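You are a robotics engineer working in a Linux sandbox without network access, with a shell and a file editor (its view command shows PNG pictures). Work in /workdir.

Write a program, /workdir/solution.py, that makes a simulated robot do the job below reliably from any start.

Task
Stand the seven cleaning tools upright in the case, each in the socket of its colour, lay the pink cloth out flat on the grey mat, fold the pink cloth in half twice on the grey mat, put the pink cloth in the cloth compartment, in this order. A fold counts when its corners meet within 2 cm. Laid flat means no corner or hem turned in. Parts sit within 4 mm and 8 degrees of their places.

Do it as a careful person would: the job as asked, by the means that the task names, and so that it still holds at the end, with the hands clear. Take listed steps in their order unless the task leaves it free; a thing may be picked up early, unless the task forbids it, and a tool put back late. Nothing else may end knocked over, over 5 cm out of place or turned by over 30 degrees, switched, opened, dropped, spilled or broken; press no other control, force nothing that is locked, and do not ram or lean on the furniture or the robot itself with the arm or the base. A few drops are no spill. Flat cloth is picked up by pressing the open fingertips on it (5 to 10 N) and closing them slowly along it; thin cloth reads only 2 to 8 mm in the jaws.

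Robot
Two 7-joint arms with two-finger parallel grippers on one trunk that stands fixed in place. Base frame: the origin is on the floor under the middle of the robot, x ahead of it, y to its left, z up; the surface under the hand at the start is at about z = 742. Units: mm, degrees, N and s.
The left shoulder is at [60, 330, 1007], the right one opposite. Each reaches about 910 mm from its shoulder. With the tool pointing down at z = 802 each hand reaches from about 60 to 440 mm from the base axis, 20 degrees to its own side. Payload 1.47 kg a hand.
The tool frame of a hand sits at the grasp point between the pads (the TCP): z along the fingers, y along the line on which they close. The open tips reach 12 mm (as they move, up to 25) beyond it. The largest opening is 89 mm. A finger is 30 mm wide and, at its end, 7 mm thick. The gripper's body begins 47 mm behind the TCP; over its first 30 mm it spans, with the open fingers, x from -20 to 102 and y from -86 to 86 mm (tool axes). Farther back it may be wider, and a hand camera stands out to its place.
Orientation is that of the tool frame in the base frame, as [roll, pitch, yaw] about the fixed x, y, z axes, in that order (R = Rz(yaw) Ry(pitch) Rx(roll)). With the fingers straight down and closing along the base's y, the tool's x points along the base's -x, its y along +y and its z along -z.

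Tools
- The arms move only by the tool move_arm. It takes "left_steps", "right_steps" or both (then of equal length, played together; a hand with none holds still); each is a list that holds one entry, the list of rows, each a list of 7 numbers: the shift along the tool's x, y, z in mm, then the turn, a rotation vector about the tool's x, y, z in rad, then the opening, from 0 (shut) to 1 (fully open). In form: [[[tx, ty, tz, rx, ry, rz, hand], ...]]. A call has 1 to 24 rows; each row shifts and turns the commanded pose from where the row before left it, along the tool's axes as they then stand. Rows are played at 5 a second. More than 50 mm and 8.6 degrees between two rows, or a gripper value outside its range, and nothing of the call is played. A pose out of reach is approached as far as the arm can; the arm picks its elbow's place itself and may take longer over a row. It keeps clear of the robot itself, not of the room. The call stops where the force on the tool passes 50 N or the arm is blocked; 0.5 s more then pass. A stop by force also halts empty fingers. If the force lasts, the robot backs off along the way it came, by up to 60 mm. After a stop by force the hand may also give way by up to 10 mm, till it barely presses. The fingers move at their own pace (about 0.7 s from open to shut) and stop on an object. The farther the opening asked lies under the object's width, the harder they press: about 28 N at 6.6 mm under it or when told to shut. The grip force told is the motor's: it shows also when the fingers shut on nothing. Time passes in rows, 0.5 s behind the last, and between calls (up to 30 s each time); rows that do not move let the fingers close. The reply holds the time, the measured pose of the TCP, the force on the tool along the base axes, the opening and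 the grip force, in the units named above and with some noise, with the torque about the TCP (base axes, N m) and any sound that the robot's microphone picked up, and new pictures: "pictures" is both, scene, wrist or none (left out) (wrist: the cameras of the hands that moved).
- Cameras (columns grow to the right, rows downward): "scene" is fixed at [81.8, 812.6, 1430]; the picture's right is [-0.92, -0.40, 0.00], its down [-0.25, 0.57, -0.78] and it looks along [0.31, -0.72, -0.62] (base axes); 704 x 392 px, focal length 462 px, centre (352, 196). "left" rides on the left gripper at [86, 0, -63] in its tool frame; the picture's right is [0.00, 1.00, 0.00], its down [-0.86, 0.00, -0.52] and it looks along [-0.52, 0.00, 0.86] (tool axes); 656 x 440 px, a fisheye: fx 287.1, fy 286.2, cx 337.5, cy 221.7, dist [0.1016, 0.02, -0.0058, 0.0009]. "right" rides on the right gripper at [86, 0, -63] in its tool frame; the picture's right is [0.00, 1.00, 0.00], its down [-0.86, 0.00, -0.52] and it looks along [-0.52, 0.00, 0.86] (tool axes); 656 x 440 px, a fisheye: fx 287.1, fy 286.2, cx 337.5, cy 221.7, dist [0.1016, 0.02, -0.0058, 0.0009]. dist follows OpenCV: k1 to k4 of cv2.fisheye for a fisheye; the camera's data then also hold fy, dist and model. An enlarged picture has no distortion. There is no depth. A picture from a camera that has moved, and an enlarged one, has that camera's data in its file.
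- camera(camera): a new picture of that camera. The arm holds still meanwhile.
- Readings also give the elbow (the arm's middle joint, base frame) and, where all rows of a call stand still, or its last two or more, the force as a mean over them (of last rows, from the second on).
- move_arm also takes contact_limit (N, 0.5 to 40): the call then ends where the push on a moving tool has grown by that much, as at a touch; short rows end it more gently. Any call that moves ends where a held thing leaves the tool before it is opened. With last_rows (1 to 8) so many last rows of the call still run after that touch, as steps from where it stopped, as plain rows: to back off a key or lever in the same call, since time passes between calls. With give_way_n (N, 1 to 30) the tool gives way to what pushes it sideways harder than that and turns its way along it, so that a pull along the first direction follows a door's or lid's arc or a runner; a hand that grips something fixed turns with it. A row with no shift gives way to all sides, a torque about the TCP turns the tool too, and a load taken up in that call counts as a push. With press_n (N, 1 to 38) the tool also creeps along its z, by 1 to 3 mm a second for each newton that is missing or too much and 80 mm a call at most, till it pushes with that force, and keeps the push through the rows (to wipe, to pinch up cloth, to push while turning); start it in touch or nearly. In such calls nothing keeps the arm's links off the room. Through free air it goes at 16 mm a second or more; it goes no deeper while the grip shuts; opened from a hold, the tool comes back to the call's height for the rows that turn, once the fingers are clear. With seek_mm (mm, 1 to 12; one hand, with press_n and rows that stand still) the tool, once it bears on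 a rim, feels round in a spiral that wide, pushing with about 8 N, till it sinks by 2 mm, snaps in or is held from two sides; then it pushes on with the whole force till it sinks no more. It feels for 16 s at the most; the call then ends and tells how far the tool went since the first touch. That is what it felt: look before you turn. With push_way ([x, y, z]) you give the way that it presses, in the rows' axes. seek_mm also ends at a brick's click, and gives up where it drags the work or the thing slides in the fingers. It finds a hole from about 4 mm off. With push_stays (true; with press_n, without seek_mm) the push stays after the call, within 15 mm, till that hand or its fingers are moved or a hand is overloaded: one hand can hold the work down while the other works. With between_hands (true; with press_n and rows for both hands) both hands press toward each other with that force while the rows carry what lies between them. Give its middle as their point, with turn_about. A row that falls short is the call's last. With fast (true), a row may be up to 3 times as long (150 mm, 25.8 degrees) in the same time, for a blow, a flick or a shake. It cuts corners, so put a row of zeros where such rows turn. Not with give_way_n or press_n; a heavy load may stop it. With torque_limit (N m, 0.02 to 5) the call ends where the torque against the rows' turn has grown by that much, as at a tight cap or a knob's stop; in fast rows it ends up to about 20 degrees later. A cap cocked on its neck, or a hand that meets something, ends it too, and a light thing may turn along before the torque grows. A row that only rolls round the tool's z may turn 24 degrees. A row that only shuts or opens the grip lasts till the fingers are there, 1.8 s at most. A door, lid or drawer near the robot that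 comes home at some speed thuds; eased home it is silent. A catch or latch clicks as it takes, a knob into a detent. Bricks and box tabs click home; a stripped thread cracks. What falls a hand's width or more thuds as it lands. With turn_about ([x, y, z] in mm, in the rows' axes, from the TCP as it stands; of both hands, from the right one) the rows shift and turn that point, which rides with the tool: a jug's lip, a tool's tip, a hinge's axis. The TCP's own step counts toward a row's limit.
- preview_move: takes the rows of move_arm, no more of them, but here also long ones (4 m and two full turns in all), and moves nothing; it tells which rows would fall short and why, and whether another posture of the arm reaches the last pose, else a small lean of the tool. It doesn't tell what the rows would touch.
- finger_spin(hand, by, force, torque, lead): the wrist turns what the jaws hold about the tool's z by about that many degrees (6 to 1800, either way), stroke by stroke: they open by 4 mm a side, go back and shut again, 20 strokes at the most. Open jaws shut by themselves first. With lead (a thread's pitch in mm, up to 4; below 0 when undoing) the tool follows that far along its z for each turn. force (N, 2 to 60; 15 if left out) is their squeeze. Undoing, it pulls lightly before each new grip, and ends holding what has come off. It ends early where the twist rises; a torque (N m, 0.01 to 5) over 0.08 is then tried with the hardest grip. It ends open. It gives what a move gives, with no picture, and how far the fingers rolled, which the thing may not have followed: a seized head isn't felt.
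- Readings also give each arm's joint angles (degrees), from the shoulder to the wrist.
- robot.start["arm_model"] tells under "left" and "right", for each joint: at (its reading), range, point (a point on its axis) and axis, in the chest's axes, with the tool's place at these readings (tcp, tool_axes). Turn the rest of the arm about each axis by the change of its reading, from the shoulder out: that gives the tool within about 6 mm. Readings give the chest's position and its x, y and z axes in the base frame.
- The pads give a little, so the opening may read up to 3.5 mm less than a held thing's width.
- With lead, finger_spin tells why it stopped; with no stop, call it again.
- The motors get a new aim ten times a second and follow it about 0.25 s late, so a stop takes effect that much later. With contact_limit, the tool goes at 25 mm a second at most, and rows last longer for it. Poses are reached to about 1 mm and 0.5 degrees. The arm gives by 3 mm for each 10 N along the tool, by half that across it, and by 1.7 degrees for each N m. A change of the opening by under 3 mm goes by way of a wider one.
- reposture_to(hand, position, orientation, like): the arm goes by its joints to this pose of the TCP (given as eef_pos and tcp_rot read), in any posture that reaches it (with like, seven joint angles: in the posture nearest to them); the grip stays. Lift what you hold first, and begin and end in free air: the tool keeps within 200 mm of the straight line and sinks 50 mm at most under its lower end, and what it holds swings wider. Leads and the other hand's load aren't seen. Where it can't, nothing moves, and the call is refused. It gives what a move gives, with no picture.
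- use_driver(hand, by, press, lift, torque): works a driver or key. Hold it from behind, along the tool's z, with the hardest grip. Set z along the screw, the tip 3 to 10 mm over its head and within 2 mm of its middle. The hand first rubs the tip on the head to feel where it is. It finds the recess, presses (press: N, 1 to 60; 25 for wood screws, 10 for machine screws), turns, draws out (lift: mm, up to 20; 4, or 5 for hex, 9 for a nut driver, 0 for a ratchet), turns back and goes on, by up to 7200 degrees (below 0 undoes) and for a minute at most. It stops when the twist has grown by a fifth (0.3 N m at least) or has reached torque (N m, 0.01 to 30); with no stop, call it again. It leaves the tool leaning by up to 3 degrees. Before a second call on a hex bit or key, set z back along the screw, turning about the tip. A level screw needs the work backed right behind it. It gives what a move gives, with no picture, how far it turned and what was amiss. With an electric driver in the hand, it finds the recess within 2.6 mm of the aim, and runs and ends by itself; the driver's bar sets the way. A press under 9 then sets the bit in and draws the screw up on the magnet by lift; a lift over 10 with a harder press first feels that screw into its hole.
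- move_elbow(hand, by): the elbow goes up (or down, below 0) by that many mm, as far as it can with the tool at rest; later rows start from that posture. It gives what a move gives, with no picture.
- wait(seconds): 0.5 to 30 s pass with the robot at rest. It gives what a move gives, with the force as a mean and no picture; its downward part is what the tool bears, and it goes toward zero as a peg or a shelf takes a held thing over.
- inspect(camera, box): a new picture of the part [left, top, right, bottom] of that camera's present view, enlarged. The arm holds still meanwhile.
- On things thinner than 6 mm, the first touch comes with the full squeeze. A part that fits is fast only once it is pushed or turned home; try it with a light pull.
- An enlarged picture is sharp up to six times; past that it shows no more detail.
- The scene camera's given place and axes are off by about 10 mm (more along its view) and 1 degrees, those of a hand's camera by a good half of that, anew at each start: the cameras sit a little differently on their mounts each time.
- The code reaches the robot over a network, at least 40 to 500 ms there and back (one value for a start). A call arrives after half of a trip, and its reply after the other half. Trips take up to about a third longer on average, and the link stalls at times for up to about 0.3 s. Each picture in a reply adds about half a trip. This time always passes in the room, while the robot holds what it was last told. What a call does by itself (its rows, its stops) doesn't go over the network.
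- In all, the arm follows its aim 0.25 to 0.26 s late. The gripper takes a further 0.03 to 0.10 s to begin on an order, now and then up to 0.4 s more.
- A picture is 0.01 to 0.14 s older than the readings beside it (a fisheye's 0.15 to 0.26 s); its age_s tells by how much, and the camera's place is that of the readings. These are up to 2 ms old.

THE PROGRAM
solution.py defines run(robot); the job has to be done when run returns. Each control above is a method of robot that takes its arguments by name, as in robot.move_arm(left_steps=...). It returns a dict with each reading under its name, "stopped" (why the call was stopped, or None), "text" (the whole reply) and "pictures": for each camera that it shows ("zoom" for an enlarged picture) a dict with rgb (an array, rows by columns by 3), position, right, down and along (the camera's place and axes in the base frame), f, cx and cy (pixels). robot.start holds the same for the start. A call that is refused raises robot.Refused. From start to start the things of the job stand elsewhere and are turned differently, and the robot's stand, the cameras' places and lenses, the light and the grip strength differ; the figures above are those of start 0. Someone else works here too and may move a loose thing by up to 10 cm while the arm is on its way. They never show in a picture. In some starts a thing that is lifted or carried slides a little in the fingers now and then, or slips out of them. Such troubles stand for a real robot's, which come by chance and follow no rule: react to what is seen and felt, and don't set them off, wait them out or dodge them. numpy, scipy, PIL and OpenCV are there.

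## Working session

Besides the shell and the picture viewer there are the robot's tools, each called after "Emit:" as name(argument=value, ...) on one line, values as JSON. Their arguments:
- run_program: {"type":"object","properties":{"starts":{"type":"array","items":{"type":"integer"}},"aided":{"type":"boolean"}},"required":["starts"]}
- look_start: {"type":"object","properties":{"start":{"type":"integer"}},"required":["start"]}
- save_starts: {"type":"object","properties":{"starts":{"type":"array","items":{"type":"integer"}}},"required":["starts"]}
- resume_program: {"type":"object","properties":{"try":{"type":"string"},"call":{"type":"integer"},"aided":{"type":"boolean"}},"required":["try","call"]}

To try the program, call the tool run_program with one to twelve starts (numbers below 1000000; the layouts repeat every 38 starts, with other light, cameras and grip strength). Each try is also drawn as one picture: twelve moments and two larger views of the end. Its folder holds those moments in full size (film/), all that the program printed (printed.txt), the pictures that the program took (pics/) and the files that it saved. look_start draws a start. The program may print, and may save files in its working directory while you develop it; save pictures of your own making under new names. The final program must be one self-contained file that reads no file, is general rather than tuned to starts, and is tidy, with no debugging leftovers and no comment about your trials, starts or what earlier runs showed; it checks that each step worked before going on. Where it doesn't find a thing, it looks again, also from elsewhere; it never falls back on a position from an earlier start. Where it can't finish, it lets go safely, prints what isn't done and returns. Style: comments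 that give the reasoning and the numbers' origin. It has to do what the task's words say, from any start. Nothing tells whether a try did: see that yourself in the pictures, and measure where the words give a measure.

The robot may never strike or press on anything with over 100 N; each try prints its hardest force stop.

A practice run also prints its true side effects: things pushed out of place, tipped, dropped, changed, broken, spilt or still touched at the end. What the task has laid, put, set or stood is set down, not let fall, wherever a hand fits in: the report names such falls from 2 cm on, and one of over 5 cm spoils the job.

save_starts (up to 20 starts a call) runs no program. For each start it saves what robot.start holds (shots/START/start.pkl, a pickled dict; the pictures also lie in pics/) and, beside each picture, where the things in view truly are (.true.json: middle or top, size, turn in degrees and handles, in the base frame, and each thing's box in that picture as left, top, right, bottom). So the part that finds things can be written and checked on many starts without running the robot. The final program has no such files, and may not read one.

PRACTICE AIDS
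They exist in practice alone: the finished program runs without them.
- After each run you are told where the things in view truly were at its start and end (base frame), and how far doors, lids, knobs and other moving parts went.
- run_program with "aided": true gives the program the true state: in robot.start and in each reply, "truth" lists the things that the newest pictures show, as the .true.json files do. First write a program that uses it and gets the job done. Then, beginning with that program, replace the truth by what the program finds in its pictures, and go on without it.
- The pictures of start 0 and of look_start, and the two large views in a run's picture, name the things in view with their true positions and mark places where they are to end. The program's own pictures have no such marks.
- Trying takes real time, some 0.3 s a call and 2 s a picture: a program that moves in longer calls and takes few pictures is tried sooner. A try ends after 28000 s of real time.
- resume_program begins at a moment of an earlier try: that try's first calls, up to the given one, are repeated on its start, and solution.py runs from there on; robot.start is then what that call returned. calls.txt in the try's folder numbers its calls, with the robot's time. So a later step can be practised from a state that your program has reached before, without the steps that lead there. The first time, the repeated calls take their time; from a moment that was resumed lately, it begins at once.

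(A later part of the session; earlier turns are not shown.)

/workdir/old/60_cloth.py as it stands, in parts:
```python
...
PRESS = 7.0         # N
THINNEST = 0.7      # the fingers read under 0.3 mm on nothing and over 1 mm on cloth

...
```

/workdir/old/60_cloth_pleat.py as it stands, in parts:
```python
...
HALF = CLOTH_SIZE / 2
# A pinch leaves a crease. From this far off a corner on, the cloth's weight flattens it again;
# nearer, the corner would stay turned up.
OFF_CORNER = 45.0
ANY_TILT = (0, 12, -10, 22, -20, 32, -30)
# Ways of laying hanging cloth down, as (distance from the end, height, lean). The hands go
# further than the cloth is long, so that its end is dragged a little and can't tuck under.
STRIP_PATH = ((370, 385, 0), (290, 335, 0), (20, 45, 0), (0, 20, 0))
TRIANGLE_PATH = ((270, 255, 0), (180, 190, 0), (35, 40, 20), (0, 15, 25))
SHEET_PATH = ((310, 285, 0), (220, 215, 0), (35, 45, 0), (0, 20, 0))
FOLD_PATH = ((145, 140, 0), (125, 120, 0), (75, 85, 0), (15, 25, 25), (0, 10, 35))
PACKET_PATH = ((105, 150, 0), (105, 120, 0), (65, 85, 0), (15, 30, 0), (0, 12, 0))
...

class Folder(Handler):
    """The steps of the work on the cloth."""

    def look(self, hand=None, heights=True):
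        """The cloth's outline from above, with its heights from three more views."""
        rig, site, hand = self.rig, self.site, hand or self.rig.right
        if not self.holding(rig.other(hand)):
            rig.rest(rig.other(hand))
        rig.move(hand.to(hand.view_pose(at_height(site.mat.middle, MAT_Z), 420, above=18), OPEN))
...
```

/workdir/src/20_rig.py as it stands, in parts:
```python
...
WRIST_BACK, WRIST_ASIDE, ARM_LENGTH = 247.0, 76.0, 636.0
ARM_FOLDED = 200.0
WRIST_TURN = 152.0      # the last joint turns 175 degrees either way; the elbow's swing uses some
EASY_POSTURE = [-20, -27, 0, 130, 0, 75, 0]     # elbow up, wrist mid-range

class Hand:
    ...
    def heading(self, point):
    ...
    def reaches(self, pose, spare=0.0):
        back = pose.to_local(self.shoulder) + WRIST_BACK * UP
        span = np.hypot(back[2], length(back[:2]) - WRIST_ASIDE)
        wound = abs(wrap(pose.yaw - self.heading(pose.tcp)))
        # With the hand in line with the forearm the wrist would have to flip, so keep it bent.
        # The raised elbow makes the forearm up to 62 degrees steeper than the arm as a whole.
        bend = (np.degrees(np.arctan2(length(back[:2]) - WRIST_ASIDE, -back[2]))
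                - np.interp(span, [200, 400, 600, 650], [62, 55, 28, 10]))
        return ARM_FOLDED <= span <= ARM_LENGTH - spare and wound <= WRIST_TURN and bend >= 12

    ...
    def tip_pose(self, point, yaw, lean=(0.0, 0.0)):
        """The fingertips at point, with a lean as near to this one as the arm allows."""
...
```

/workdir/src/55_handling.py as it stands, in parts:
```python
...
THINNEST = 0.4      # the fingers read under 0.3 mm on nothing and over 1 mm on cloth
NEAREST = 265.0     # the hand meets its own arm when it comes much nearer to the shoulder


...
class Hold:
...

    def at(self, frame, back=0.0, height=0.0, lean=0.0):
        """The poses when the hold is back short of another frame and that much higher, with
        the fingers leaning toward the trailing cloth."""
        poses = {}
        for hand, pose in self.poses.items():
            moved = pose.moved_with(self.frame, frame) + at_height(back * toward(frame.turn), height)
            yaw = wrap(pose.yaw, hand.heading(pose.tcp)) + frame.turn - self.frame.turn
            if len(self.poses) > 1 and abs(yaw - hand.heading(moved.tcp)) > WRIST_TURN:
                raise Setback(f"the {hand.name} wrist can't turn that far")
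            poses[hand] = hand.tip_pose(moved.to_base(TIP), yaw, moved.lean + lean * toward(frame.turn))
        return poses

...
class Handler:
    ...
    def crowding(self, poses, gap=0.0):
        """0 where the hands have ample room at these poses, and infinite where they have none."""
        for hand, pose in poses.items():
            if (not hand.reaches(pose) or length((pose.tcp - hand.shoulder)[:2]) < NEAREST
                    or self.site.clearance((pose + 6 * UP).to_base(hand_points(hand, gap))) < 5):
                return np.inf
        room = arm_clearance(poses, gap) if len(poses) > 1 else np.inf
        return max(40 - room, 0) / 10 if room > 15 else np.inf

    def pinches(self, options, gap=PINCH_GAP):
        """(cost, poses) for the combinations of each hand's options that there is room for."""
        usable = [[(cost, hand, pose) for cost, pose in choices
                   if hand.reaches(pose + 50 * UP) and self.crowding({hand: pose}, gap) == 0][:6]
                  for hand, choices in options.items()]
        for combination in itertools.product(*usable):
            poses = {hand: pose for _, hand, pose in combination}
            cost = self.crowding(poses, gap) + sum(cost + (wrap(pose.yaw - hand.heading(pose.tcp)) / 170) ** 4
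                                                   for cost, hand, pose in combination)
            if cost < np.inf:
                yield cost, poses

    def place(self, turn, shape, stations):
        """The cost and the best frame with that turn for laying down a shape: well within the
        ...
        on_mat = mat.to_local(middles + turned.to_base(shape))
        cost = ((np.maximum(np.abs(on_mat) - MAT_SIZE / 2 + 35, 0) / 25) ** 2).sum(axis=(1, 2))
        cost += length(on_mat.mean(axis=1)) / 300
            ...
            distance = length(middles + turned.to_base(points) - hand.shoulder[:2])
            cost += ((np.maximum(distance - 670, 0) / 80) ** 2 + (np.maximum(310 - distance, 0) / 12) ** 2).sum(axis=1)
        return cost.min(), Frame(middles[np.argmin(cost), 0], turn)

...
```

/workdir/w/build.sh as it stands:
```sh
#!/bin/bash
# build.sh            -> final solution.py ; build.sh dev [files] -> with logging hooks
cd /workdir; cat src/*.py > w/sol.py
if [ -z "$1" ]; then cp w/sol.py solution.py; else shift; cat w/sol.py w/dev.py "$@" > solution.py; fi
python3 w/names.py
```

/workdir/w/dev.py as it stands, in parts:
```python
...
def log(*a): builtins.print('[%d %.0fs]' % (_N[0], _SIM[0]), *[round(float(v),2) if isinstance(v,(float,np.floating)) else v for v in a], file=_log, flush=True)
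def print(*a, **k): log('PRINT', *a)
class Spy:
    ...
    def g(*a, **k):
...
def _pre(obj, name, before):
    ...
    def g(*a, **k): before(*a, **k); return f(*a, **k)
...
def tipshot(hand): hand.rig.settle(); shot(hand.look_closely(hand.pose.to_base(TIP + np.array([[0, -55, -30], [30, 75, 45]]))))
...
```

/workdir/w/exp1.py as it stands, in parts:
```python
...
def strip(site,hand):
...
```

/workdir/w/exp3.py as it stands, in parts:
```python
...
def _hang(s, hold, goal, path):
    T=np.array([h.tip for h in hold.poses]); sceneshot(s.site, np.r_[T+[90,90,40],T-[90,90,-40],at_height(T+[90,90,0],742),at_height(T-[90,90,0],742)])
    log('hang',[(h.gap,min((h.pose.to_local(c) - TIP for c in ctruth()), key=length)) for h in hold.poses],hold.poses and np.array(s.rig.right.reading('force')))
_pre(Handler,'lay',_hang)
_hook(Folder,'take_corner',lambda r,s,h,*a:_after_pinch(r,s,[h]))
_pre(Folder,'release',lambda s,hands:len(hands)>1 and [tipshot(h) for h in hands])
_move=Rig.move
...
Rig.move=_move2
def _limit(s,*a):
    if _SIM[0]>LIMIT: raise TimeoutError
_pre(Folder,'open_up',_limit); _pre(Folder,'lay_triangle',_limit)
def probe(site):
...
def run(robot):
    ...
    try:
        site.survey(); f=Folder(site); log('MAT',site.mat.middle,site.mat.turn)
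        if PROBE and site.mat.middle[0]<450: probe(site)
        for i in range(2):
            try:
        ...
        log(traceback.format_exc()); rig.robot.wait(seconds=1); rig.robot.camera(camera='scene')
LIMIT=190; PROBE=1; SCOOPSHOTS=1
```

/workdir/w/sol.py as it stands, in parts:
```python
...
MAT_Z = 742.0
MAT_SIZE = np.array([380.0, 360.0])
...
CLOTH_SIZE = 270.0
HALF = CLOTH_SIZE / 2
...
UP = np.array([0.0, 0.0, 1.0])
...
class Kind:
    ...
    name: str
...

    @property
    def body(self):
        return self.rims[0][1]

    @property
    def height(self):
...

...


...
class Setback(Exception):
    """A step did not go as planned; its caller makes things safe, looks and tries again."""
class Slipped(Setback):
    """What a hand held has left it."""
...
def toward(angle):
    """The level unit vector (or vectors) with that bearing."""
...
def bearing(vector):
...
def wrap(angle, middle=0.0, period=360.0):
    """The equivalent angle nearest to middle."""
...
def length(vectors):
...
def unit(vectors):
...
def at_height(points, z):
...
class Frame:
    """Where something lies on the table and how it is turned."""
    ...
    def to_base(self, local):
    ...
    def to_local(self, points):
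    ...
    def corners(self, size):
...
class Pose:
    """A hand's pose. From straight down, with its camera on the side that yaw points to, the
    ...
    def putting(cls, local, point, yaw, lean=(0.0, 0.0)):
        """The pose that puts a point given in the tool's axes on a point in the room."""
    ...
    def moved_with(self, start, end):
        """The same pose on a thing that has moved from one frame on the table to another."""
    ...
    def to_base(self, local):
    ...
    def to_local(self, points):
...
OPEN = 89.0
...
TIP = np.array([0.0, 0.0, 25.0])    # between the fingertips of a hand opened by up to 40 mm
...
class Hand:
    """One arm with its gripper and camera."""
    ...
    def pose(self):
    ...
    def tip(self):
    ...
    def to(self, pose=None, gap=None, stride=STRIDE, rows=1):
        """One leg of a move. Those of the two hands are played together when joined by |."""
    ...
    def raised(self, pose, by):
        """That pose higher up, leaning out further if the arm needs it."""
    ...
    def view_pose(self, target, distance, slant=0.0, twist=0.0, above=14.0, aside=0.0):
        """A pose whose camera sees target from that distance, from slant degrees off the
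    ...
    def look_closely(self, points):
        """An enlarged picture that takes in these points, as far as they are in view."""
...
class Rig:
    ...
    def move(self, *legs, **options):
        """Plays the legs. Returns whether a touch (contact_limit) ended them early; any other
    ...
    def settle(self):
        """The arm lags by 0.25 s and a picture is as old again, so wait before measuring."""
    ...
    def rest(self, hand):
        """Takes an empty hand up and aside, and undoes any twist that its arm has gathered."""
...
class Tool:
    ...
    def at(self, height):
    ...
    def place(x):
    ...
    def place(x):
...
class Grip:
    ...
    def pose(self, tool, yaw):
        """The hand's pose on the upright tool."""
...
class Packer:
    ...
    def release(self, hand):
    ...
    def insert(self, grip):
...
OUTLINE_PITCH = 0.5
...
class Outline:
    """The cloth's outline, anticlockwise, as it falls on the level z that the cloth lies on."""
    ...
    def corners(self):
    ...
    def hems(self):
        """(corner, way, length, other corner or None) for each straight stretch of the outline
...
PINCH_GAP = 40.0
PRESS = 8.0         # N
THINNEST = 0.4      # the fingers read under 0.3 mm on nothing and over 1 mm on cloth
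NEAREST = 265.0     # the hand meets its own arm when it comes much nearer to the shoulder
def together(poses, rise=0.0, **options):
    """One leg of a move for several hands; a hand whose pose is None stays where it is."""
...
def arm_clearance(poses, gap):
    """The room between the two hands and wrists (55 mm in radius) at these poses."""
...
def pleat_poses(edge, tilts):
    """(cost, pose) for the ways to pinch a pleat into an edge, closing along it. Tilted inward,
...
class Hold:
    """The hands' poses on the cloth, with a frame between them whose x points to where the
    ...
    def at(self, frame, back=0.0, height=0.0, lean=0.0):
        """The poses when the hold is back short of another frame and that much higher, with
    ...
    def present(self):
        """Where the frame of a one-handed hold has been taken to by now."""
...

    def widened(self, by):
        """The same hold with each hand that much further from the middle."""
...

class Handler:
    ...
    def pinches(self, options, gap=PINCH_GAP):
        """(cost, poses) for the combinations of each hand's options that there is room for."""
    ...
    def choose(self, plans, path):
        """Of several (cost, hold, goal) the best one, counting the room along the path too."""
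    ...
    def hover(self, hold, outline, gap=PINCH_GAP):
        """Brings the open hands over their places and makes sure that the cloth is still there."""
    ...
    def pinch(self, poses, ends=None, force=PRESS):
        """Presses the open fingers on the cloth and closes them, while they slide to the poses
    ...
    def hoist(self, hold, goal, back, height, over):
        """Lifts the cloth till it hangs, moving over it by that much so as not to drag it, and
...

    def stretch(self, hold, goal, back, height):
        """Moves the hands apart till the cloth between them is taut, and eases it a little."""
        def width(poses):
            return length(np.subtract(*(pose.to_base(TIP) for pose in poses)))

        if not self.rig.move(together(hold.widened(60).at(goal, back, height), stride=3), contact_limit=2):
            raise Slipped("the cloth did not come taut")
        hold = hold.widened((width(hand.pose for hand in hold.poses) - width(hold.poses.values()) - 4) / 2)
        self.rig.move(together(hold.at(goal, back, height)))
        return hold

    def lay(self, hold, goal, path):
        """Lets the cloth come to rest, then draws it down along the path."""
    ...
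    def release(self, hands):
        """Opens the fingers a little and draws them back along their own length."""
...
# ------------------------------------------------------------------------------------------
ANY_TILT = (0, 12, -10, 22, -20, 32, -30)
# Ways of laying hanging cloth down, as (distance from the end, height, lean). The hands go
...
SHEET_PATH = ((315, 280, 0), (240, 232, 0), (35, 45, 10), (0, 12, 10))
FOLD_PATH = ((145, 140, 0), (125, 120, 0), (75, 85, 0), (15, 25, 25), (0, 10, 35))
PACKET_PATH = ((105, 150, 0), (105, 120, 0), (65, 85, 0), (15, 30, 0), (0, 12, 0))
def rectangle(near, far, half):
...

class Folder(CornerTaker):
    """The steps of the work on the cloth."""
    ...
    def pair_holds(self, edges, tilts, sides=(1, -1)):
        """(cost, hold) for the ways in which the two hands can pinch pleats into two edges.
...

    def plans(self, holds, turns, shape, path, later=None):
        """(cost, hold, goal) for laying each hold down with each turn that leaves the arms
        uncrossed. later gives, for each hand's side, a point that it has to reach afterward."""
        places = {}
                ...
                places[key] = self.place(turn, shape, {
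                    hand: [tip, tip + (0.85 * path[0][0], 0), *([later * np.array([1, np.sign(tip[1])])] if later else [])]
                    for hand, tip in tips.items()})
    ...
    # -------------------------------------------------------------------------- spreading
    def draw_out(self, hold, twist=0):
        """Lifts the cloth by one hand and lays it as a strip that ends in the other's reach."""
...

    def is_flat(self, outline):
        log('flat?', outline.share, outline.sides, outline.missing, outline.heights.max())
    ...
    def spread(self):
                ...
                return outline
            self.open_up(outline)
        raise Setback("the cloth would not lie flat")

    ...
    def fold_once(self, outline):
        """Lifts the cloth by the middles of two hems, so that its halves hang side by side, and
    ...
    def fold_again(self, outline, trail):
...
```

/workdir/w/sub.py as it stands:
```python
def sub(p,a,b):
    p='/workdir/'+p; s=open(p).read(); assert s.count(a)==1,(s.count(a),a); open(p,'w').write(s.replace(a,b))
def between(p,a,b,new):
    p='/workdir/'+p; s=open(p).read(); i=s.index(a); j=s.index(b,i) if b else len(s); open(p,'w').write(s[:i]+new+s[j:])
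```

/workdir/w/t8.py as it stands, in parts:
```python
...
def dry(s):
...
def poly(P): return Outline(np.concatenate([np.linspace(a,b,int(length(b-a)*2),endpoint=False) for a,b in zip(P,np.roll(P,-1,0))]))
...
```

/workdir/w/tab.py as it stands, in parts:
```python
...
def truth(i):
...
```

View /workdir/w/a.png

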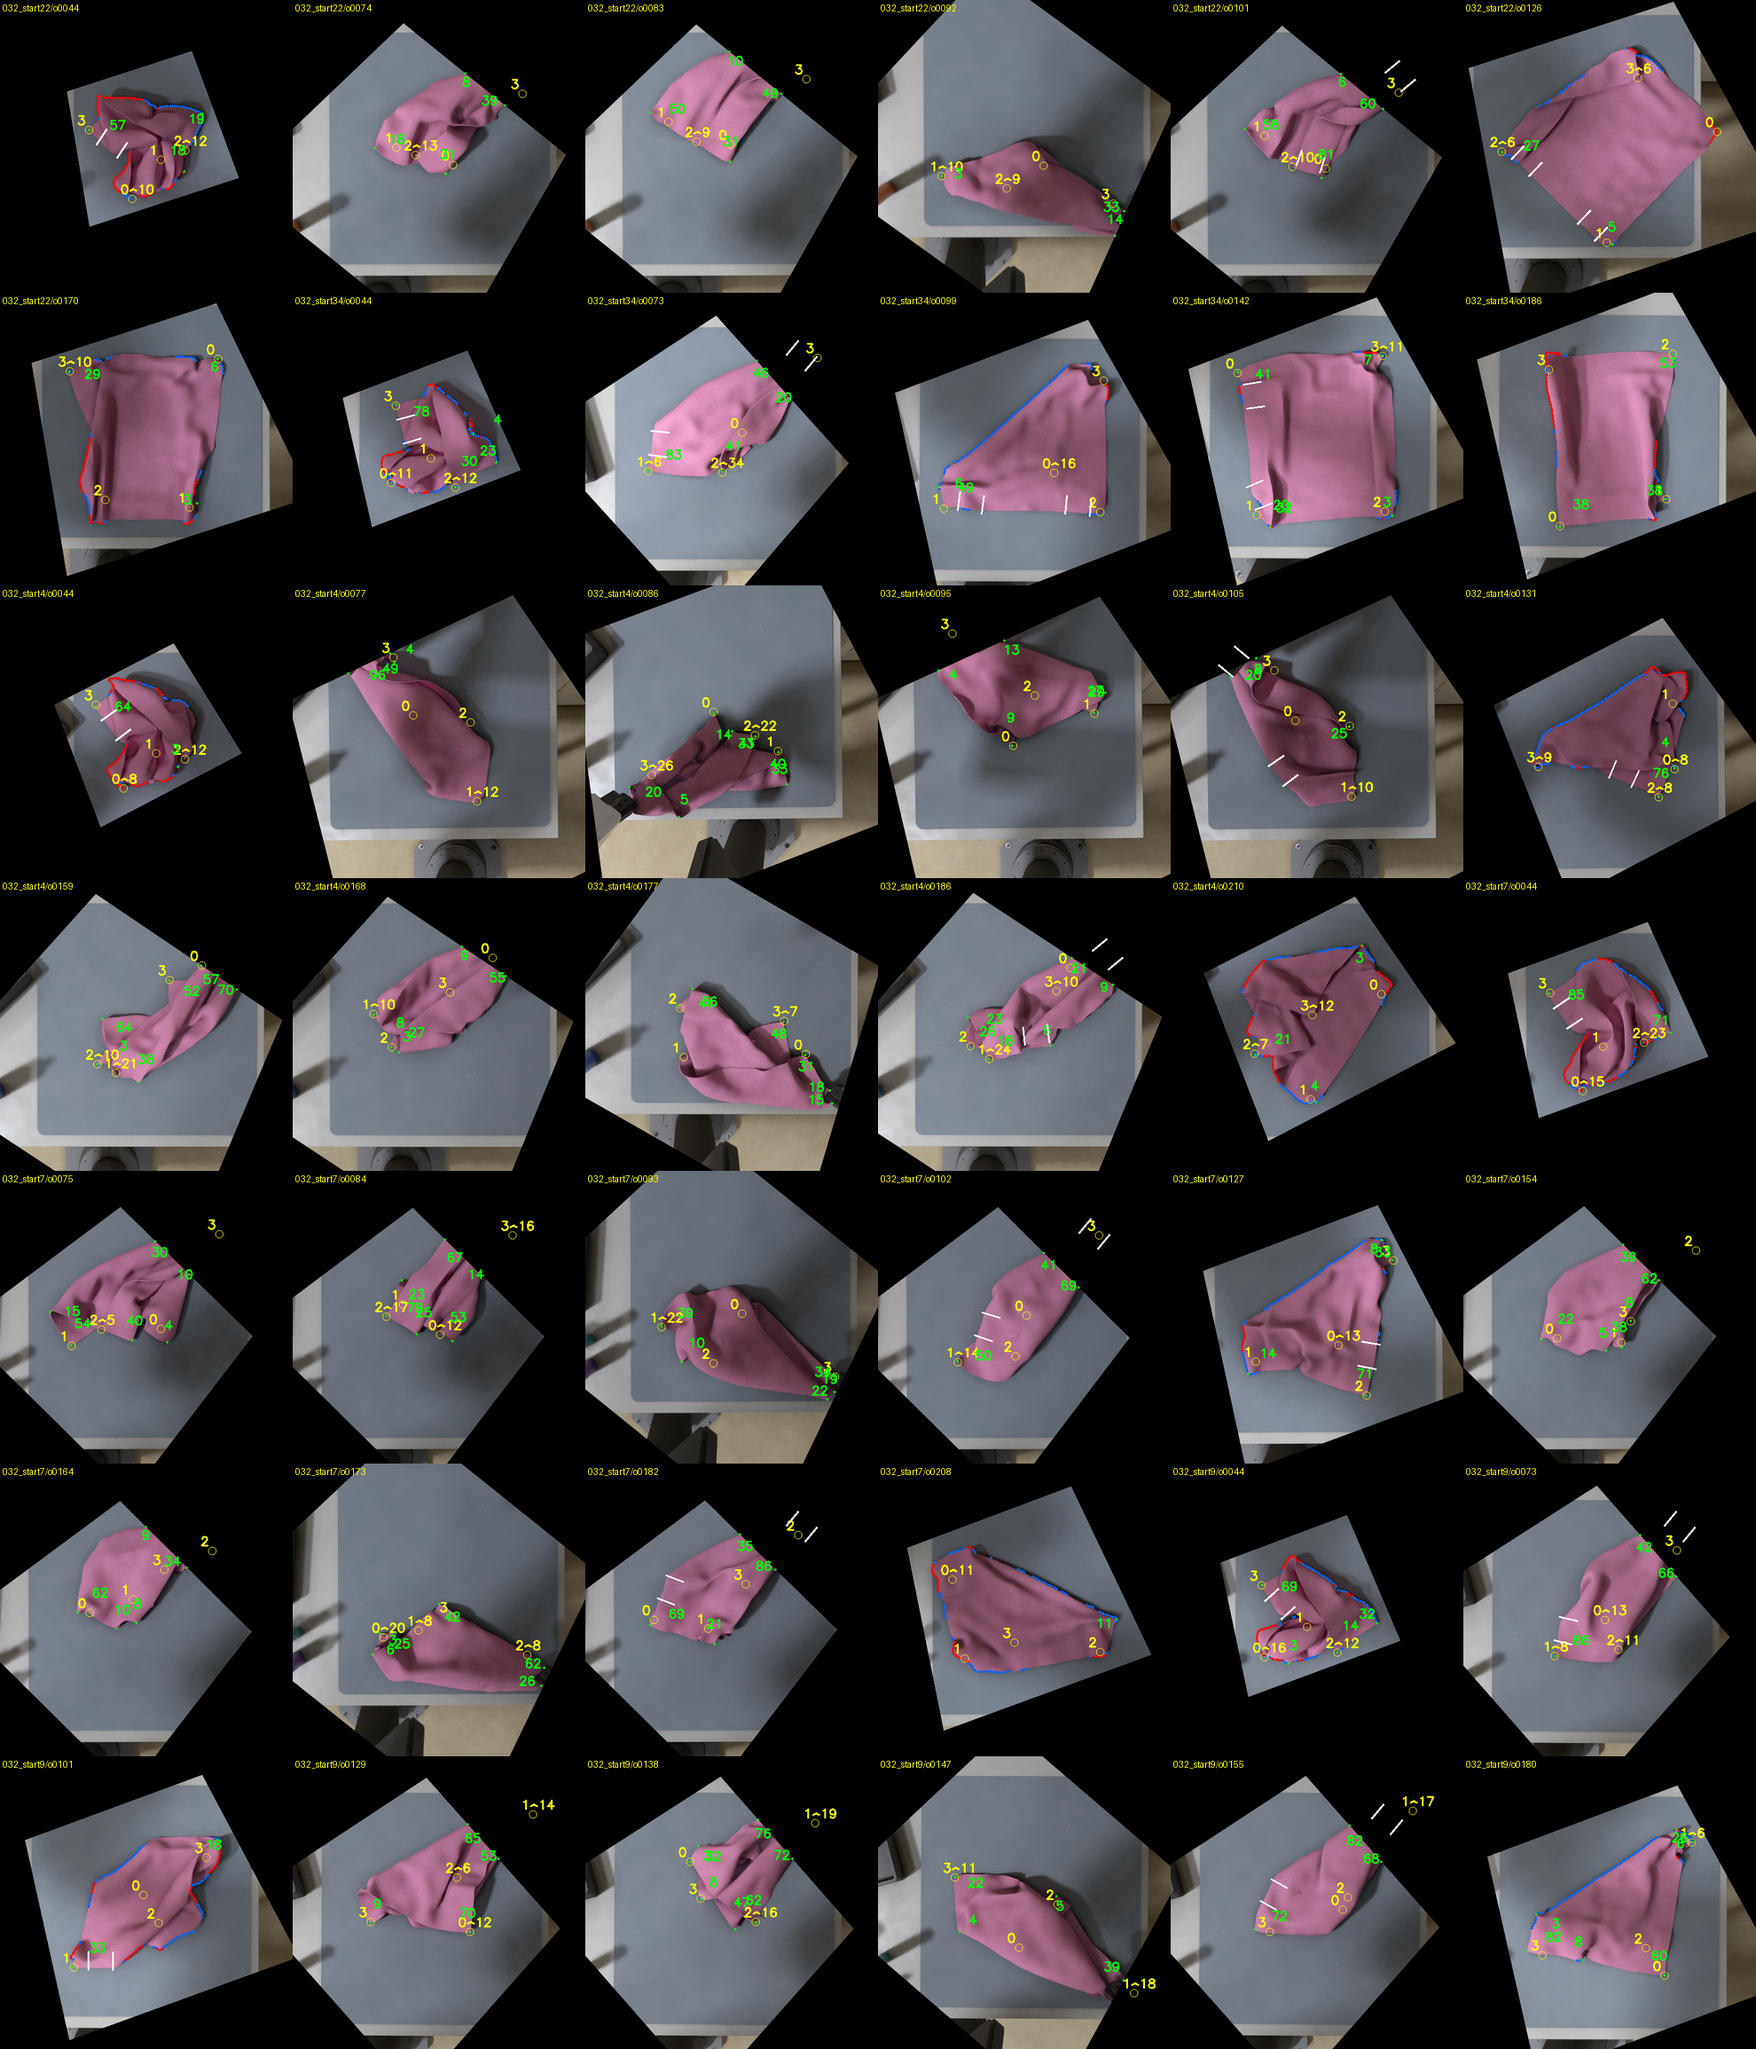

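```bash
cd /workdir && mv src/57_corners.py old/ && cp src/60_cloth.py old/60_cloth_scoop.py && python3 - <<'E'
import sys; sys.path.insert(0,'w')
from sub import *
p='src/60_cloth.py'
sub(p,'class Folder(CornerTaker)','class Folder(Handler)')
sub('src/55_handling.py','THINNEST = 0.4 ','THINNEST = 0.7 ')
between('src/50_clothsee.py','''    @property
    def frame(self):''','''    @property
    def promise''','')
between(p,'ANY_TILT =','FOLD_PATH =','''# A pinch leaves a crease. From this far off a corner on, the cloth's weight flattens it again;
# nearer, the corner would stay turned up.
OFF_CORNER = 45.0
ANY_TILT = (0, 12, -10, 22, -20, 32, -30)
# Ways of laying hanging cloth down, as (distance from the end, height, lean). The hands go
# further than the cloth is long, so that its end is dragged a little and can't tuck under.
STRIP_PATH = ((420, 370, 0), (310, 325, 0), (170, 225, 0), (0, 150, 0))
TRIANGLE_PATH = ((300, 230, 0), (215, 180, 0), (100, 110, 0), (25, 45, 15), (0, 15, 25))
SHEET_PATH = ((290, 235, 0), (215, 190, 0), (100, 115, 0), (25, 50, -10), (-8, 28, -20), (0, 10, -15))
''')
between(p,'    def draw_out(','    def is_flat(','''    def draw_out(self, hold, twist):
        """Lifts the cloth by the right hand and drags its lower end into the left one's reach."""
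        left, right = self.rig.hands
        hold = Hold(Frame(hold.present.middle, hold.present.turn + twist), hold.at(hold.present))
        plans = []
        for turn in range(50, 151, 10):
            cost, goal = self.place(turn, [(80, 0), (200, -60), (200, 60), (370, 0)],
                                    {right: [(0, 0), (360, 0)], left: [(200, -50), (200, 50)]})
            plans.append((cost + abs(turn - 100) / 100, hold, goal))
        _, hold, goal = self.choose(plans, STRIP_PATH)
        if hold is None:
            raise Setback("there is no room to draw the cloth out")
        self.hoist(hold, goal, *STRIP_PATH[0][:2], over=80)
        self.lay(hold, goal, STRIP_PATH)
        return goal

    def far_edges(self, strip, anyhow):
        """Looks at the free end of a strip, which is the corner opposite to the right hand's,
        for places beside that corner."""
        hand, end = self.rig.left, strip.to_base((220, 0))
        self.rig.move(hand.to(hand.view_pose(at_height(end, MAT_Z), 300, 10), OPEN))
        self.rig.settle()
        view = hand.look_closely(at_height(strip.to_base(rectangle(60, 340, 130)), MAT_Z))
        outline = Outline.seen(view, end, 200)
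        if outline is None:
            raise Slipped("the cloth is not where it was laid")
        options, furthest = [], strip.to_local(outline.points)[:, 0].max()
        for corner, way in itertools.product(outline.corners, (1, -1)):
            edge, doubt = outline.edge(corner.along + way * OFF_CORNER)
            if strip.to_local(corner.at)[0] > furthest - 15 and (anyhow or corner.promise > 0.4 and doubt < 0.7):
                options.append((doubt - corner.promise, edge))
        log('far', [(round(c.promise, 2), strip.to_local(c.at), c.runs) for c in outline.corners if strip.to_local(c.at)[0] > furthest - 30], [round(o[0], 2) for o in options[:4]])
        return outline, [edge for _, edge in sorted(options, key=lambda option: option[0])]

    def apex_edges(self):
        """Looks for the free corner at the other end of the hem that begins by the right hand,
        and for the place beside it on its other hem."""
        outline, edges = self.look(self.rig.left, heights=False), []
        for corner in outline.corners:
            offset = self.rig.right.tip[:2] - corner.at
            facing = corner.sides @ unit(offset)
            edge, doubt = outline.edge(corner.along + (1, -1)[np.argmin(facing)] * OFF_CORNER)
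            if corner.promise > 0.2: log('apex', corner.promise, length(offset), facing, doubt)
            if corner.promise > 0.3 and abs(length(offset) - CLOTH_SIZE + 15) < 30 and facing.max() > 0.9 and doubt < 0.7:
                edges.append(edge)
        return outline, edges

    def join(self, anchor, outline, edges, side, turns, shape, path):
        """The left hand joins the right one on one of these edges, and they lay the cloth down,
        trailing toward the robot (side 1) or away from it (-1). Returns hold and goal, or None."""
        left, right = self.rig.hands
        for edge in edges:
            frame = Frame((edge.middle + right.tip[:2]) / 2, bearing(edge.middle - right.tip[:2]) + 90 * side)
            # Each hand will turn its pleat to run along the line between them.
            straight = anchor.at(Frame(anchor.present.middle, frame.turn - 90 * side))
            for _, poses in sorted(self.pinches({right: [(0, right.pose)], left: pleat_poses(edge, ANY_TILT)}),
                                   key=lambda option: option[0]):
                turned = poses[left].moved_with(edge, Frame(edge.middle, frame.turn + 90 * side))
                holds = [(0, Hold(frame, {left: turned, **straight}))]
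                _, hold, goal = self.choose(self.plans(holds, np.add(turns, 90 + 90 * side), shape, path), path)
                if hold:
                    self.pinch(self.hover(Hold(frame, poses), outline))
                    return self.lay_taut(hold, goal, path), goal
        return None

    def lay_taut(self, hold, goal, path):
        back, height = path[1][0], path[0][1]
        self.hoist(hold.widened(-8), goal, back, height, over=HALF / 2)
        hold = self.stretch(hold, goal, back, height)
        self.lay(hold, goal, path)
        return hold

    def unpinch(self, hold, goal):
        """Undoes the pinches, opening the fingers while they press, and draws the cloth taut."""
        rig = self.rig
        rig.move(together(hold.at(goal, 0, 5), stride=6))
        rig.move(together(dict.fromkeys(hold.poses), rows=3), press_n=5)
        ends = {hand: hand.pose + at_height(-(PINCH_GAP / 2 + 20) * toward(goal.turn), 0) for hand in hold.poses}
        rig.move(together(Hold(goal, ends).widened(2).poses, gap=PINCH_GAP + 6, rows=10), press_n=5)
        ends = {hand: hand.pose for hand in hold.poses}
        rig.move(together(ends, 20, stride=10), together({hand: hand.raised(pose, 100) for hand, pose in ends.items()}))

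    def anchors(self, outline):
        """(edge, way) for the first hand, the best first: beside a free corner, which lies back
        along the outline (way 1) or ahead (-1); else away from any corner."""
        options = []
        for corner, way in itertools.product(outline.corners[:4], (1, -1)):
            edge, doubt = outline.edge(corner.along + way * OFF_CORNER)
            options.append((doubt - 2 * corner.promise + max(OFF_CORNER - corner.runs[int(way < 0)], 0) / 30 - way / 5, edge, way))
        for along in np.arange(0, len(outline.points) * OUTLINE_PITCH, 15):
            options.append((*outline.edge(along)[::-1], 1))
        return [(edge, way) for _, edge, way in sorted(options, key=lambda option: option[0])
                if all(length(corner.at - edge.middle) > OFF_CORNER - 8 for corner in outline.corners if corner.promise > 0.4)]

    def open_up(self, outline):
        """Gets from any heap to a hold on two opposite hems, and lays the cloth out from that."""
        left, right = self.rig.hands
        for edge, way in self.anchors(outline):
            options = list(self.pinches({right: pleat_poses(edge, ANY_TILT)}))
            if options:
                anchor = Hold(edge, min(options, key=lambda option: option[0])[1])
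                break
        else:
            raise Setback("no edge of the cloth can be reached")
        self.pinch(self.hover(anchor, outline))
        for attempt, twist in enumerate((0, 60, -60, 0, 60, -60)):
            seen = self.far_edges(self.draw_out(anchor, twist), attempt >= 3)
            if self.join(anchor, *seen, way, range(-40, 41, 10), [(0, -150), (0, 150), (200, 0)], TRIANGLE_PATH):
                self.release([left])
                laid = self.join(anchor, *self.apex_edges(), -way, SHEET_TURNS, SHEET, SHEET_PATH)
                if laid:
                    return self.unpinch(*laid)
            self.rig.rest(left)
        raise Setback("the second hand found no place on the cloth")

    def lay_by_end(self, outline):
        """Lays the cloth out anew from two free corners with a whole hem between them, held
        beside them on their other hems. Tells whether there were such corners."""
        plans = []
        for corner, way, size, other in outline.hems():
            if other and way > 0 and abs(size - CLOTH_SIZE) < 20:
                edges, doubts = zip(outline.edge(corner.along - OFF_CORNER), outline.edge(other.along + OFF_CORNER))
                turns = [turn + back for turn in SHEET_TURNS for back in (0, 180)]
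                cost, hold, goal = self.choose(self.plans(self.pair_holds(edges, ANY_TILT, (1,)), turns, SHEET, SHEET_PATH), SHEET_PATH)
                log('end', corner.at, size, doubts, corner.promise, other.promise, cost)
                if hold and max(doubts) < 1:
                    plans.append((sum(doubts) - corner.promise - other.promise + cost / 10, hold, goal))
        if not plans:
            return False
        _, hold, goal = min(plans, key=lambda plan: plan[0])
        self.pinch(self.hover(hold, outline))
        self.unpinch(self.lay_taut(hold, goal, SHEET_PATH), goal)
        return True

''')
sub(p,'''            self.open_up(outline)
''','''            if not self.lay_by_end(outline):
                self.open_up(outline)
''')
sub(p,'''class Folder(''','''SHEET = rectangle(-85, CLOTH_SIZE - 85, HALF)   # where the cloth ends up, from the hands' line
SHEET_TURNS = range(-15, 16, 5)     # more would not fit on the mat


class Folder(''')
sub(p,'def plans(self, holds, turns, shape, path, later=None):','def plans(self, holds, turns, shape, path):')
sub(p,'''uncrossed. later gives, for each hand's side, a point that it has to reach afterward."""''','uncrossed."""')
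sub(p,''', *([later * np.array([1, np.sign(tip[1])])] if later else [])]''',']')
p='src/55_handling.py'
sub(p,'''    def widened(self, by):''','''    @property
    def width(self):
        return length(np.subtract(*(pose.to_base(TIP)[:2] for pose in self.poses.values())))

    def widened(self, by):''')
between(p,'    def stretch(','    def lay(','''    def stretch(self, hold, goal, back, height):
        """Moves the hands apart till the cloth between them is taut, and eases it a little."""
        if not self.rig.move(together(hold.widened(45).at(goal, back, height), stride=4), contact_limit=2):
            raise Slipped("the cloth did not come taut")
        taut = Hold(goal, {hand: hand.pose for hand in hold.poses})
        hold = hold.widened((taut.width - hold.width - 4) / 2)
        self.rig.move(together(hold.at(goal, back, height)))
        return hold

''')
p='src/60_cloth.py'
sub(p,'def join(self, anchor, outline, edges, side, turns, shape, path):','def join(self, anchor, outline, edges, side, width, turns, shape, path):')
sub(p,'''                holds = [(0, Hold(frame, {left: turned, **straight}))]
''','''                slack = Hold(frame, {left: turned, **straight})
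                holds = [(0, slack.widened((width - slack.width) / 2))]
''')
sub(p,'way, range(-40, 41, 10)','way, 300, range(-40, 41, 10)')
sub(p,'-way, SHEET_TURNS','-way, 245, SHEET_TURNS')
sub(p,'''        self.hoist(hold.widened(-8), goal, back, height, over=HALF / 2)''','''        slack = hold.widened((length(self.rig.left.tip - self.rig.right.tip) - hold.width) / 2 - 6)
        self.hoist(slack, goal, back, height, over=HALF / 2)''')
E
cat > w/t9.py <<'E'
from t8 import *
import sol
def go(s):
    site=dry(s); f=Folder(site); M=site.mat.to_base; out=[]; rig=site.rig
    sol.log=lambda *a: out.append(' '.join('%.1f'%v if isinstance(v,float) else str(np.round(v).astype(int)) if isinstance(v,list) else str(v) for v in a)) if a[0][:4]=='fold' else None
    sol.Outline.still_in=lambda *a: True; sol.Hand.look=sol.Hand.look_closely=lambda *a: None
    G=[]; lay=f.lay
    def lay2(h,g,p): G.append(g); out.append('@%s/%d'%(np.round(g.middle-site.mat.middle).astype(int),wrap(g.turn))); lay(h,g,p); out.append(str([np.round(x.pose.lean).astype(int).tolist() for x in h.poses]))
    f.lay=lay2
    def seen(*a): out.append('clr%d'%arm_clearance({h:h.pose for h in rig.hands},89)); return poly(G[-1].to_base([(60,-70),(150,-80),(230,0),(150,80),(60,70)]))
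    sol.Outline.seen=seen
    def look(*a,**k):
        A=G[-1].to_local(rig.right.tip)+(20,30); B=A+270*toward(-45); return poly(G[-1].to_base([B,A,B+200*toward(-135)]))
    f.look=look
    t=time.time()
    try:
        f.open_up(poly(M([(-80,-60),(20,-90),(90,-30),(70,100),(-30,85)]))); rig.rest(rig.left)
        if not f.lay_by_end(poly(G[-1].to_base([(185,-135),(185,135),(-10,135),(-60,0),(-10,-135)]))): out.append('NOEND')
        rig.rest(rig.left)
        tr=f.fold_once(poly(G[-1].to_base(SHEET))); rig.rest(rig.left)
        f.fold_again(poly(G[-1].to_base(rectangle(-12,123,135))),tr)
    except Setback as e: out.append('SETBACK %s'%e)
    print(s,site.mat.middle,*out,'sim %d cpu %d'%(rig.robot.n,time.time()-t))
for s in map(int,sys.argv[1:]): go(s)
E
w/build.sh; cd w; for s in 7 1 4 0 11 16; do python3 t9.py $s 2>&1 | tail -3 & done; wait
```

```text
UNDEFINED {'log'}
1 [ 560. -105.] @[  95 -175]/120 [[0, 0]] clr109 @[50 30]/-140 [[-11, -25], [-8, -13]] SETBACK the right hand can't reach [ 686. -174.  741.] sim 68 cpu 0
7 [ 560. -155.] @[  60 -175]/120 [[0, 0]] clr109 @[50 30]/-140 [[-11, -25], [-10, -14]] SETBACK the right hand can't reach [ 686. -224.  741.] sim 68 cpu 0
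11 [610.  45.] @[  95 -190]/120 [[0, 0]] clr108 @[65  0]/170 [[-12, -12], [-16, 8]] @[  95 -190]/120 [[0, 0]] clr158 @[  15 -190]/110 [[0, 0]] clr156 SETBACK the right wrist can't turn that far sim 104 cpu 1
0 [ 410. -155.] @[ 105 -185]/120 [[0, 0]] clr110 @[ 105 -185]/120 [[0, 0]] clr160 SETBACK the left wrist can't turn that far sim 68 cpu 1
16 [ 660. -255.] @[ -35 -190]/110 [[0, 0]] clr110 @[ -35 -190]/110 [[0, 0]] clr152 @[-180 -190]/70 [[0, 0]] clr125 @[ -35 -190]/110 [[0, 0]] clr110 @[ -35 -190]/110 [[0, 0]] clr152 @[-180 -190]/70 [[0, 0]] clr125 SETBACK the second hand found no place on the cloth sim 138 cpu 3
4 [610. -55.] @[  85 -175]/120 [[0, 0]] clr109 @[65  0]/-170 [[-17, -19], [-10, -1]] @[-75  10]/0 [[-15, 0], [-15, 0]] @[50  0]/-180 [[15, 0], [15, 0]] fold1 4.4 180.0 240.0 [0 0] @[20 30]/-120 [[14, -19], [-17, -30]] fold2 1.7 -210.0 -180.0 [12 20] @[45 10]/-180 [[-17, -22], [-21, 26]] sim 210 cpu 4
```

```bash
cd /workdir && python3 - <<'E'
import sys; sys.path.insert(0,'w')
from sub import *
sub('src/20_rig.py','WRIST_TURN = 152.0','WRIST_TURN = 160.0')
p='src/55_handling.py'
between(p,'    def at(self, frame','    @property\n    def present','''    def moved(self, frame):
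        """The same hold in another frame, which it gets to by the shorter turn."""
        frame = Frame(frame.middle, wrap(frame.turn, self.frame.turn))
        return Hold(frame, {hand: pose.moved_with(self.frame, frame) for hand, pose in self.poses.items()})

    def at(self, frame, back=0.0, height=0.0, lean=0.0):
        """The poses when the hold is back short of another frame and that much higher, with
        the fingers leaning toward the trailing cloth as nearly as the arms allow."""
        poses = {}
        for hand, pose in self.moved(frame).poses.items():
            tip = pose.to_base(TIP) + at_height(back * toward(frame.turn), height)
            # One hand alone can turn the other way round instead.
            if len(self.poses) > 1 and abs(pose.yaw - hand.heading(tip)) > WRIST_TURN:
                raise Setback(f"the {hand.name} wrist can't turn that far")
            poses[hand] = hand.tip_pose(tip, pose.yaw, pose.lean + lean * toward(frame.turn))
        return poses

''')
sub(p,'''            if (not hand.reaches(pose) or length((pose.tcp - hand.shoulder)[:2]) < NEAREST
''','''            if (not hand.reaches(pose) or abs(wrap(pose.yaw - hand.heading(pose.tcp))) > WRIST_TURN - 14
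''')
sub(p,'''NEAREST = 265.0     # the hand meets its own arm when it comes much nearer to the shoulder
''','')
sub(p,'''        usable = [[(cost, hand, pose) for cost, pose in choices''','''        usable = [[(cost, hand, Pose(pose.tcp, wrap(pose.yaw, hand.heading(pose.tcp)), pose.lean)) for cost, pose in choices''')
sub(p,'''        cost = ((np.maximum(np.abs(on_mat) - MAT_SIZE / 2 + 35, 0) / 25) ** 2).sum(axis=(1, 2))''','''        rim = MAT_SIZE / 2 - np.abs(on_mat)
        cost = ((np.maximum(35 - rim, 0) / 25) ** 2 + (np.maximum(15 - rim, 0) / 4) ** 2).sum(axis=(1, 2))''')
sub(p,'(np.maximum(distance - 670, 0) / 80) ** 2 + (np.maximum(310 - distance, 0) / 12) ** 2','(np.maximum(distance - 660, 0) / 50) ** 2 + (np.maximum(310 - distance, 0) / 25) ** 2')
p='src/20_rig.py'
sub(p,'''        return ARM_FOLDED <= span <= ARM_LENGTH - spare and wound <= WRIST_TURN and bend >= 12''','''        clear = length((pose.to_base(-120 * UP) - self.shoulder)[:2]) >= NEAREST
        return ARM_FOLDED <= span <= ARM_LENGTH - spare and wound <= WRIST_TURN and bend >= 12 and clear''')
sub(p,'ARM_FOLDED = 200.0\n','ARM_FOLDED = 200.0\nNEAREST = 250.0         # the hand meets its own arm when it comes much nearer to the shoulder\n')
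p='src/60_cloth.py'
sub(p,'hold = Hold(Frame(hold.present.middle, hold.present.turn + twist), hold.at(hold.present))','hold = Hold(Frame(hold.present.middle, hold.present.turn + twist), hold.moved(hold.present).poses)')
between(p,'            # Each hand will turn its pleat','                holds = [(0, slack','''            for _, poses in sorted(self.pinches({right: [(0, right.pose)], left: pleat_poses(edge, ANY_TILT)}),
                                   key=lambda option: option[0]):
                # Each hand will stand upright and turn its pleat to run toward the other.
                slack = Hold(frame, {hand: Pose.putting(TIP, at_height(pose.to_base(TIP), MAT_Z),
                                                        pose.yaw + wrap(frame.turn + 90 * side * hand.side - pleat.turn))
                                     for (hand, pose), pleat in zip(poses.items(), (anchor.present, edge))})
''')
E
w/build.sh; cd w; for s in 7 1 4 0 11 16; do python3 t9.py $s 2>&1 | tail -3 & done; wait; python3 - <<'E'
from tab import truth
import numpy as np
m=[]
for i in range(38):
    t=truth(i); t=t if isinstance(t,dict) else {x['name']:x for x in t}
    m+= [(int(np.hypot(v['centre'][0]-60,v['centre'][1]-330)),i) for k,v in t.items() if 'centre' in v and any(w in k for w in 'spray duster dropper brush pot tube pen'.split())]
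print(sorted(m)[:12])
E
```

```text
UNDEFINED {'log'}
1 [ 560. -105.] @[  80 -175]/120 [[0, 0]] clr109 @[45 30]/-140 [[-8, -13], [-19, -16]] @[  80 -175]/120 [[0, 0]] clr159 @[45 30]/-140 [[-8, -13], [-19, -16]] @[-165 -175]/60 [[0, 0]] clr87 @[50 30]/-140 [[-8, -13], [-19, -16]] @[  80 -175]/120 [[0, 0]] clr109 @[45 30]/-140 [[-8, -13], [-19, -16]] @[  80 -175]/120 [[0, 0]] clr159 @[45 30]/-140 [[-8, -13], [-19, -16]] @[-165 -175]/60 [[0, 0]] clr87 @[50 30]/-140 [[-8, -13], [-19, -16]] SETBACK the second hand found no place on the cloth sim 319 cpu 5
16 [ 660. -255.] @[ -45 -185]/110 [[0, 0]] clr110 @[-20  35]/140 [[-19, 16], [22, -14]] @[-80  15]/5 [[-15, -1], [-13, -3]] NOEND fold1 21.2 5.0 -20.0 [ 0 12] @[-115   35]/-20 [[15, -12], [22, -17]] SETBACK there is no room for the second fold sim 142 cpu 7
0 [ 410. -155.] @[ 105 -185]/120 [[0, 0]] clr110 @[70 35]/140 [[-19, 16], [-17, 14]] @[-50  -5]/5 [[-15, -1], [-15, -1]] @[90 30]/-180 [[15, 0], [15, 0]] fold1 4.4 180.0 240.0 [ 0 12] @[30 50]/-120 [[-17, -30], [-9, -34]] fold2 1.7 -210.0 -195.0 [20 12] @[ 60 -15]/164 [[-35, -15], [-31, 21]] sim 212 cpu 8
11 [610.  45.] @[  75 -190]/120 [[0, 0]] clr108 @[60 -5]/160 [[-21, 10], [-9, 4]] @[-90 -10]/0 [[-15, 0], [-15, 0]] @[50  0]/-180 [[15, 0], [15, 0]] fold1 5.2 180.0 120.0 [0 0] @[ 10 -25]/120 [[-17, 30], [11, 20]] fold2 1.6 210.0 165.0 [12 20] @[ 45 -20]/165 [[-20, 26], [-17, -20]] sim 204 cpu 9
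7 [ 560. -155.] @[  35 -175]/120 [[0, 0]] clr109 @[65  5]/-160 [[-18, -8], [-21, -10]] @[-75   5]/5 [[-15, -1], [-15, -1]] @[50  0]/-180 [[15, 0], [15, 0]] fold1 4.1 180.0 240.0 [ 0 12] @[30 50]/-120 [[0, -26], [-7, -36]] fold2 1.7 -210.0 -180.0 [12 20] @[25 30]/179 [[-23, -21], [-35, 20]] sim 214 cpu 9
4 [610. -55.] @[  65 -175]/120 [[0, 0]] clr109 @[65  0]/-170 [[-10, -1], [-17, -8]] @[-90  10]/0 [[-15, 0], [-15, 0]] @[50  0]/-180 [[15, 0], [15, 0]] fold1 4.9 180.0 240.0 [0 0] @[10 25]/-120 [[11, -20], [-17, -30]] fold2 1.7 -210.0 -180.0 [12 20] @[30 15]/-180 [[-19, -21], [-24, 25]] sim 211 cpu 9
[(148, 13), (202, 0), (214, 13), (226, 13), (239, 13), (247, 13), (247, 18), (249, 18), (253, 0), (262, 0), (263, 18), (276, 34)]
```

```bash
cd /workdir && python3 - <<'E'
import sys; sys.path.insert(0,'w')
from sub import *
sub('src/60_cloth.py','300, range(-40, 41, 10)','300, way * np.arange(-40, 21, 10)')
p='w/exp3.py'
between(p,"    log('hang'","def _limit","""_pre(Handler,'lay',_hang)
_pre(Folder,'unpinch',lambda s,hold,goal:[tipshot(h) for h in hold.poses])
""")
between(p,"_pre(Folder,'lay_triangle'","def run","_pre(Folder,'draw_out',_limit); _pre(Folder,'lay_by_end',_limit)\n")
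sub(p,"        if PROBE and site.mat.middle[0]<450: probe(site)\n","")
sub(p,"LIMIT=190; PROBE=1; SCOOPSHOTS=1","LIMIT=260")
E
w/build.sh dev w/exp3.py
```

```text
(no output)
```

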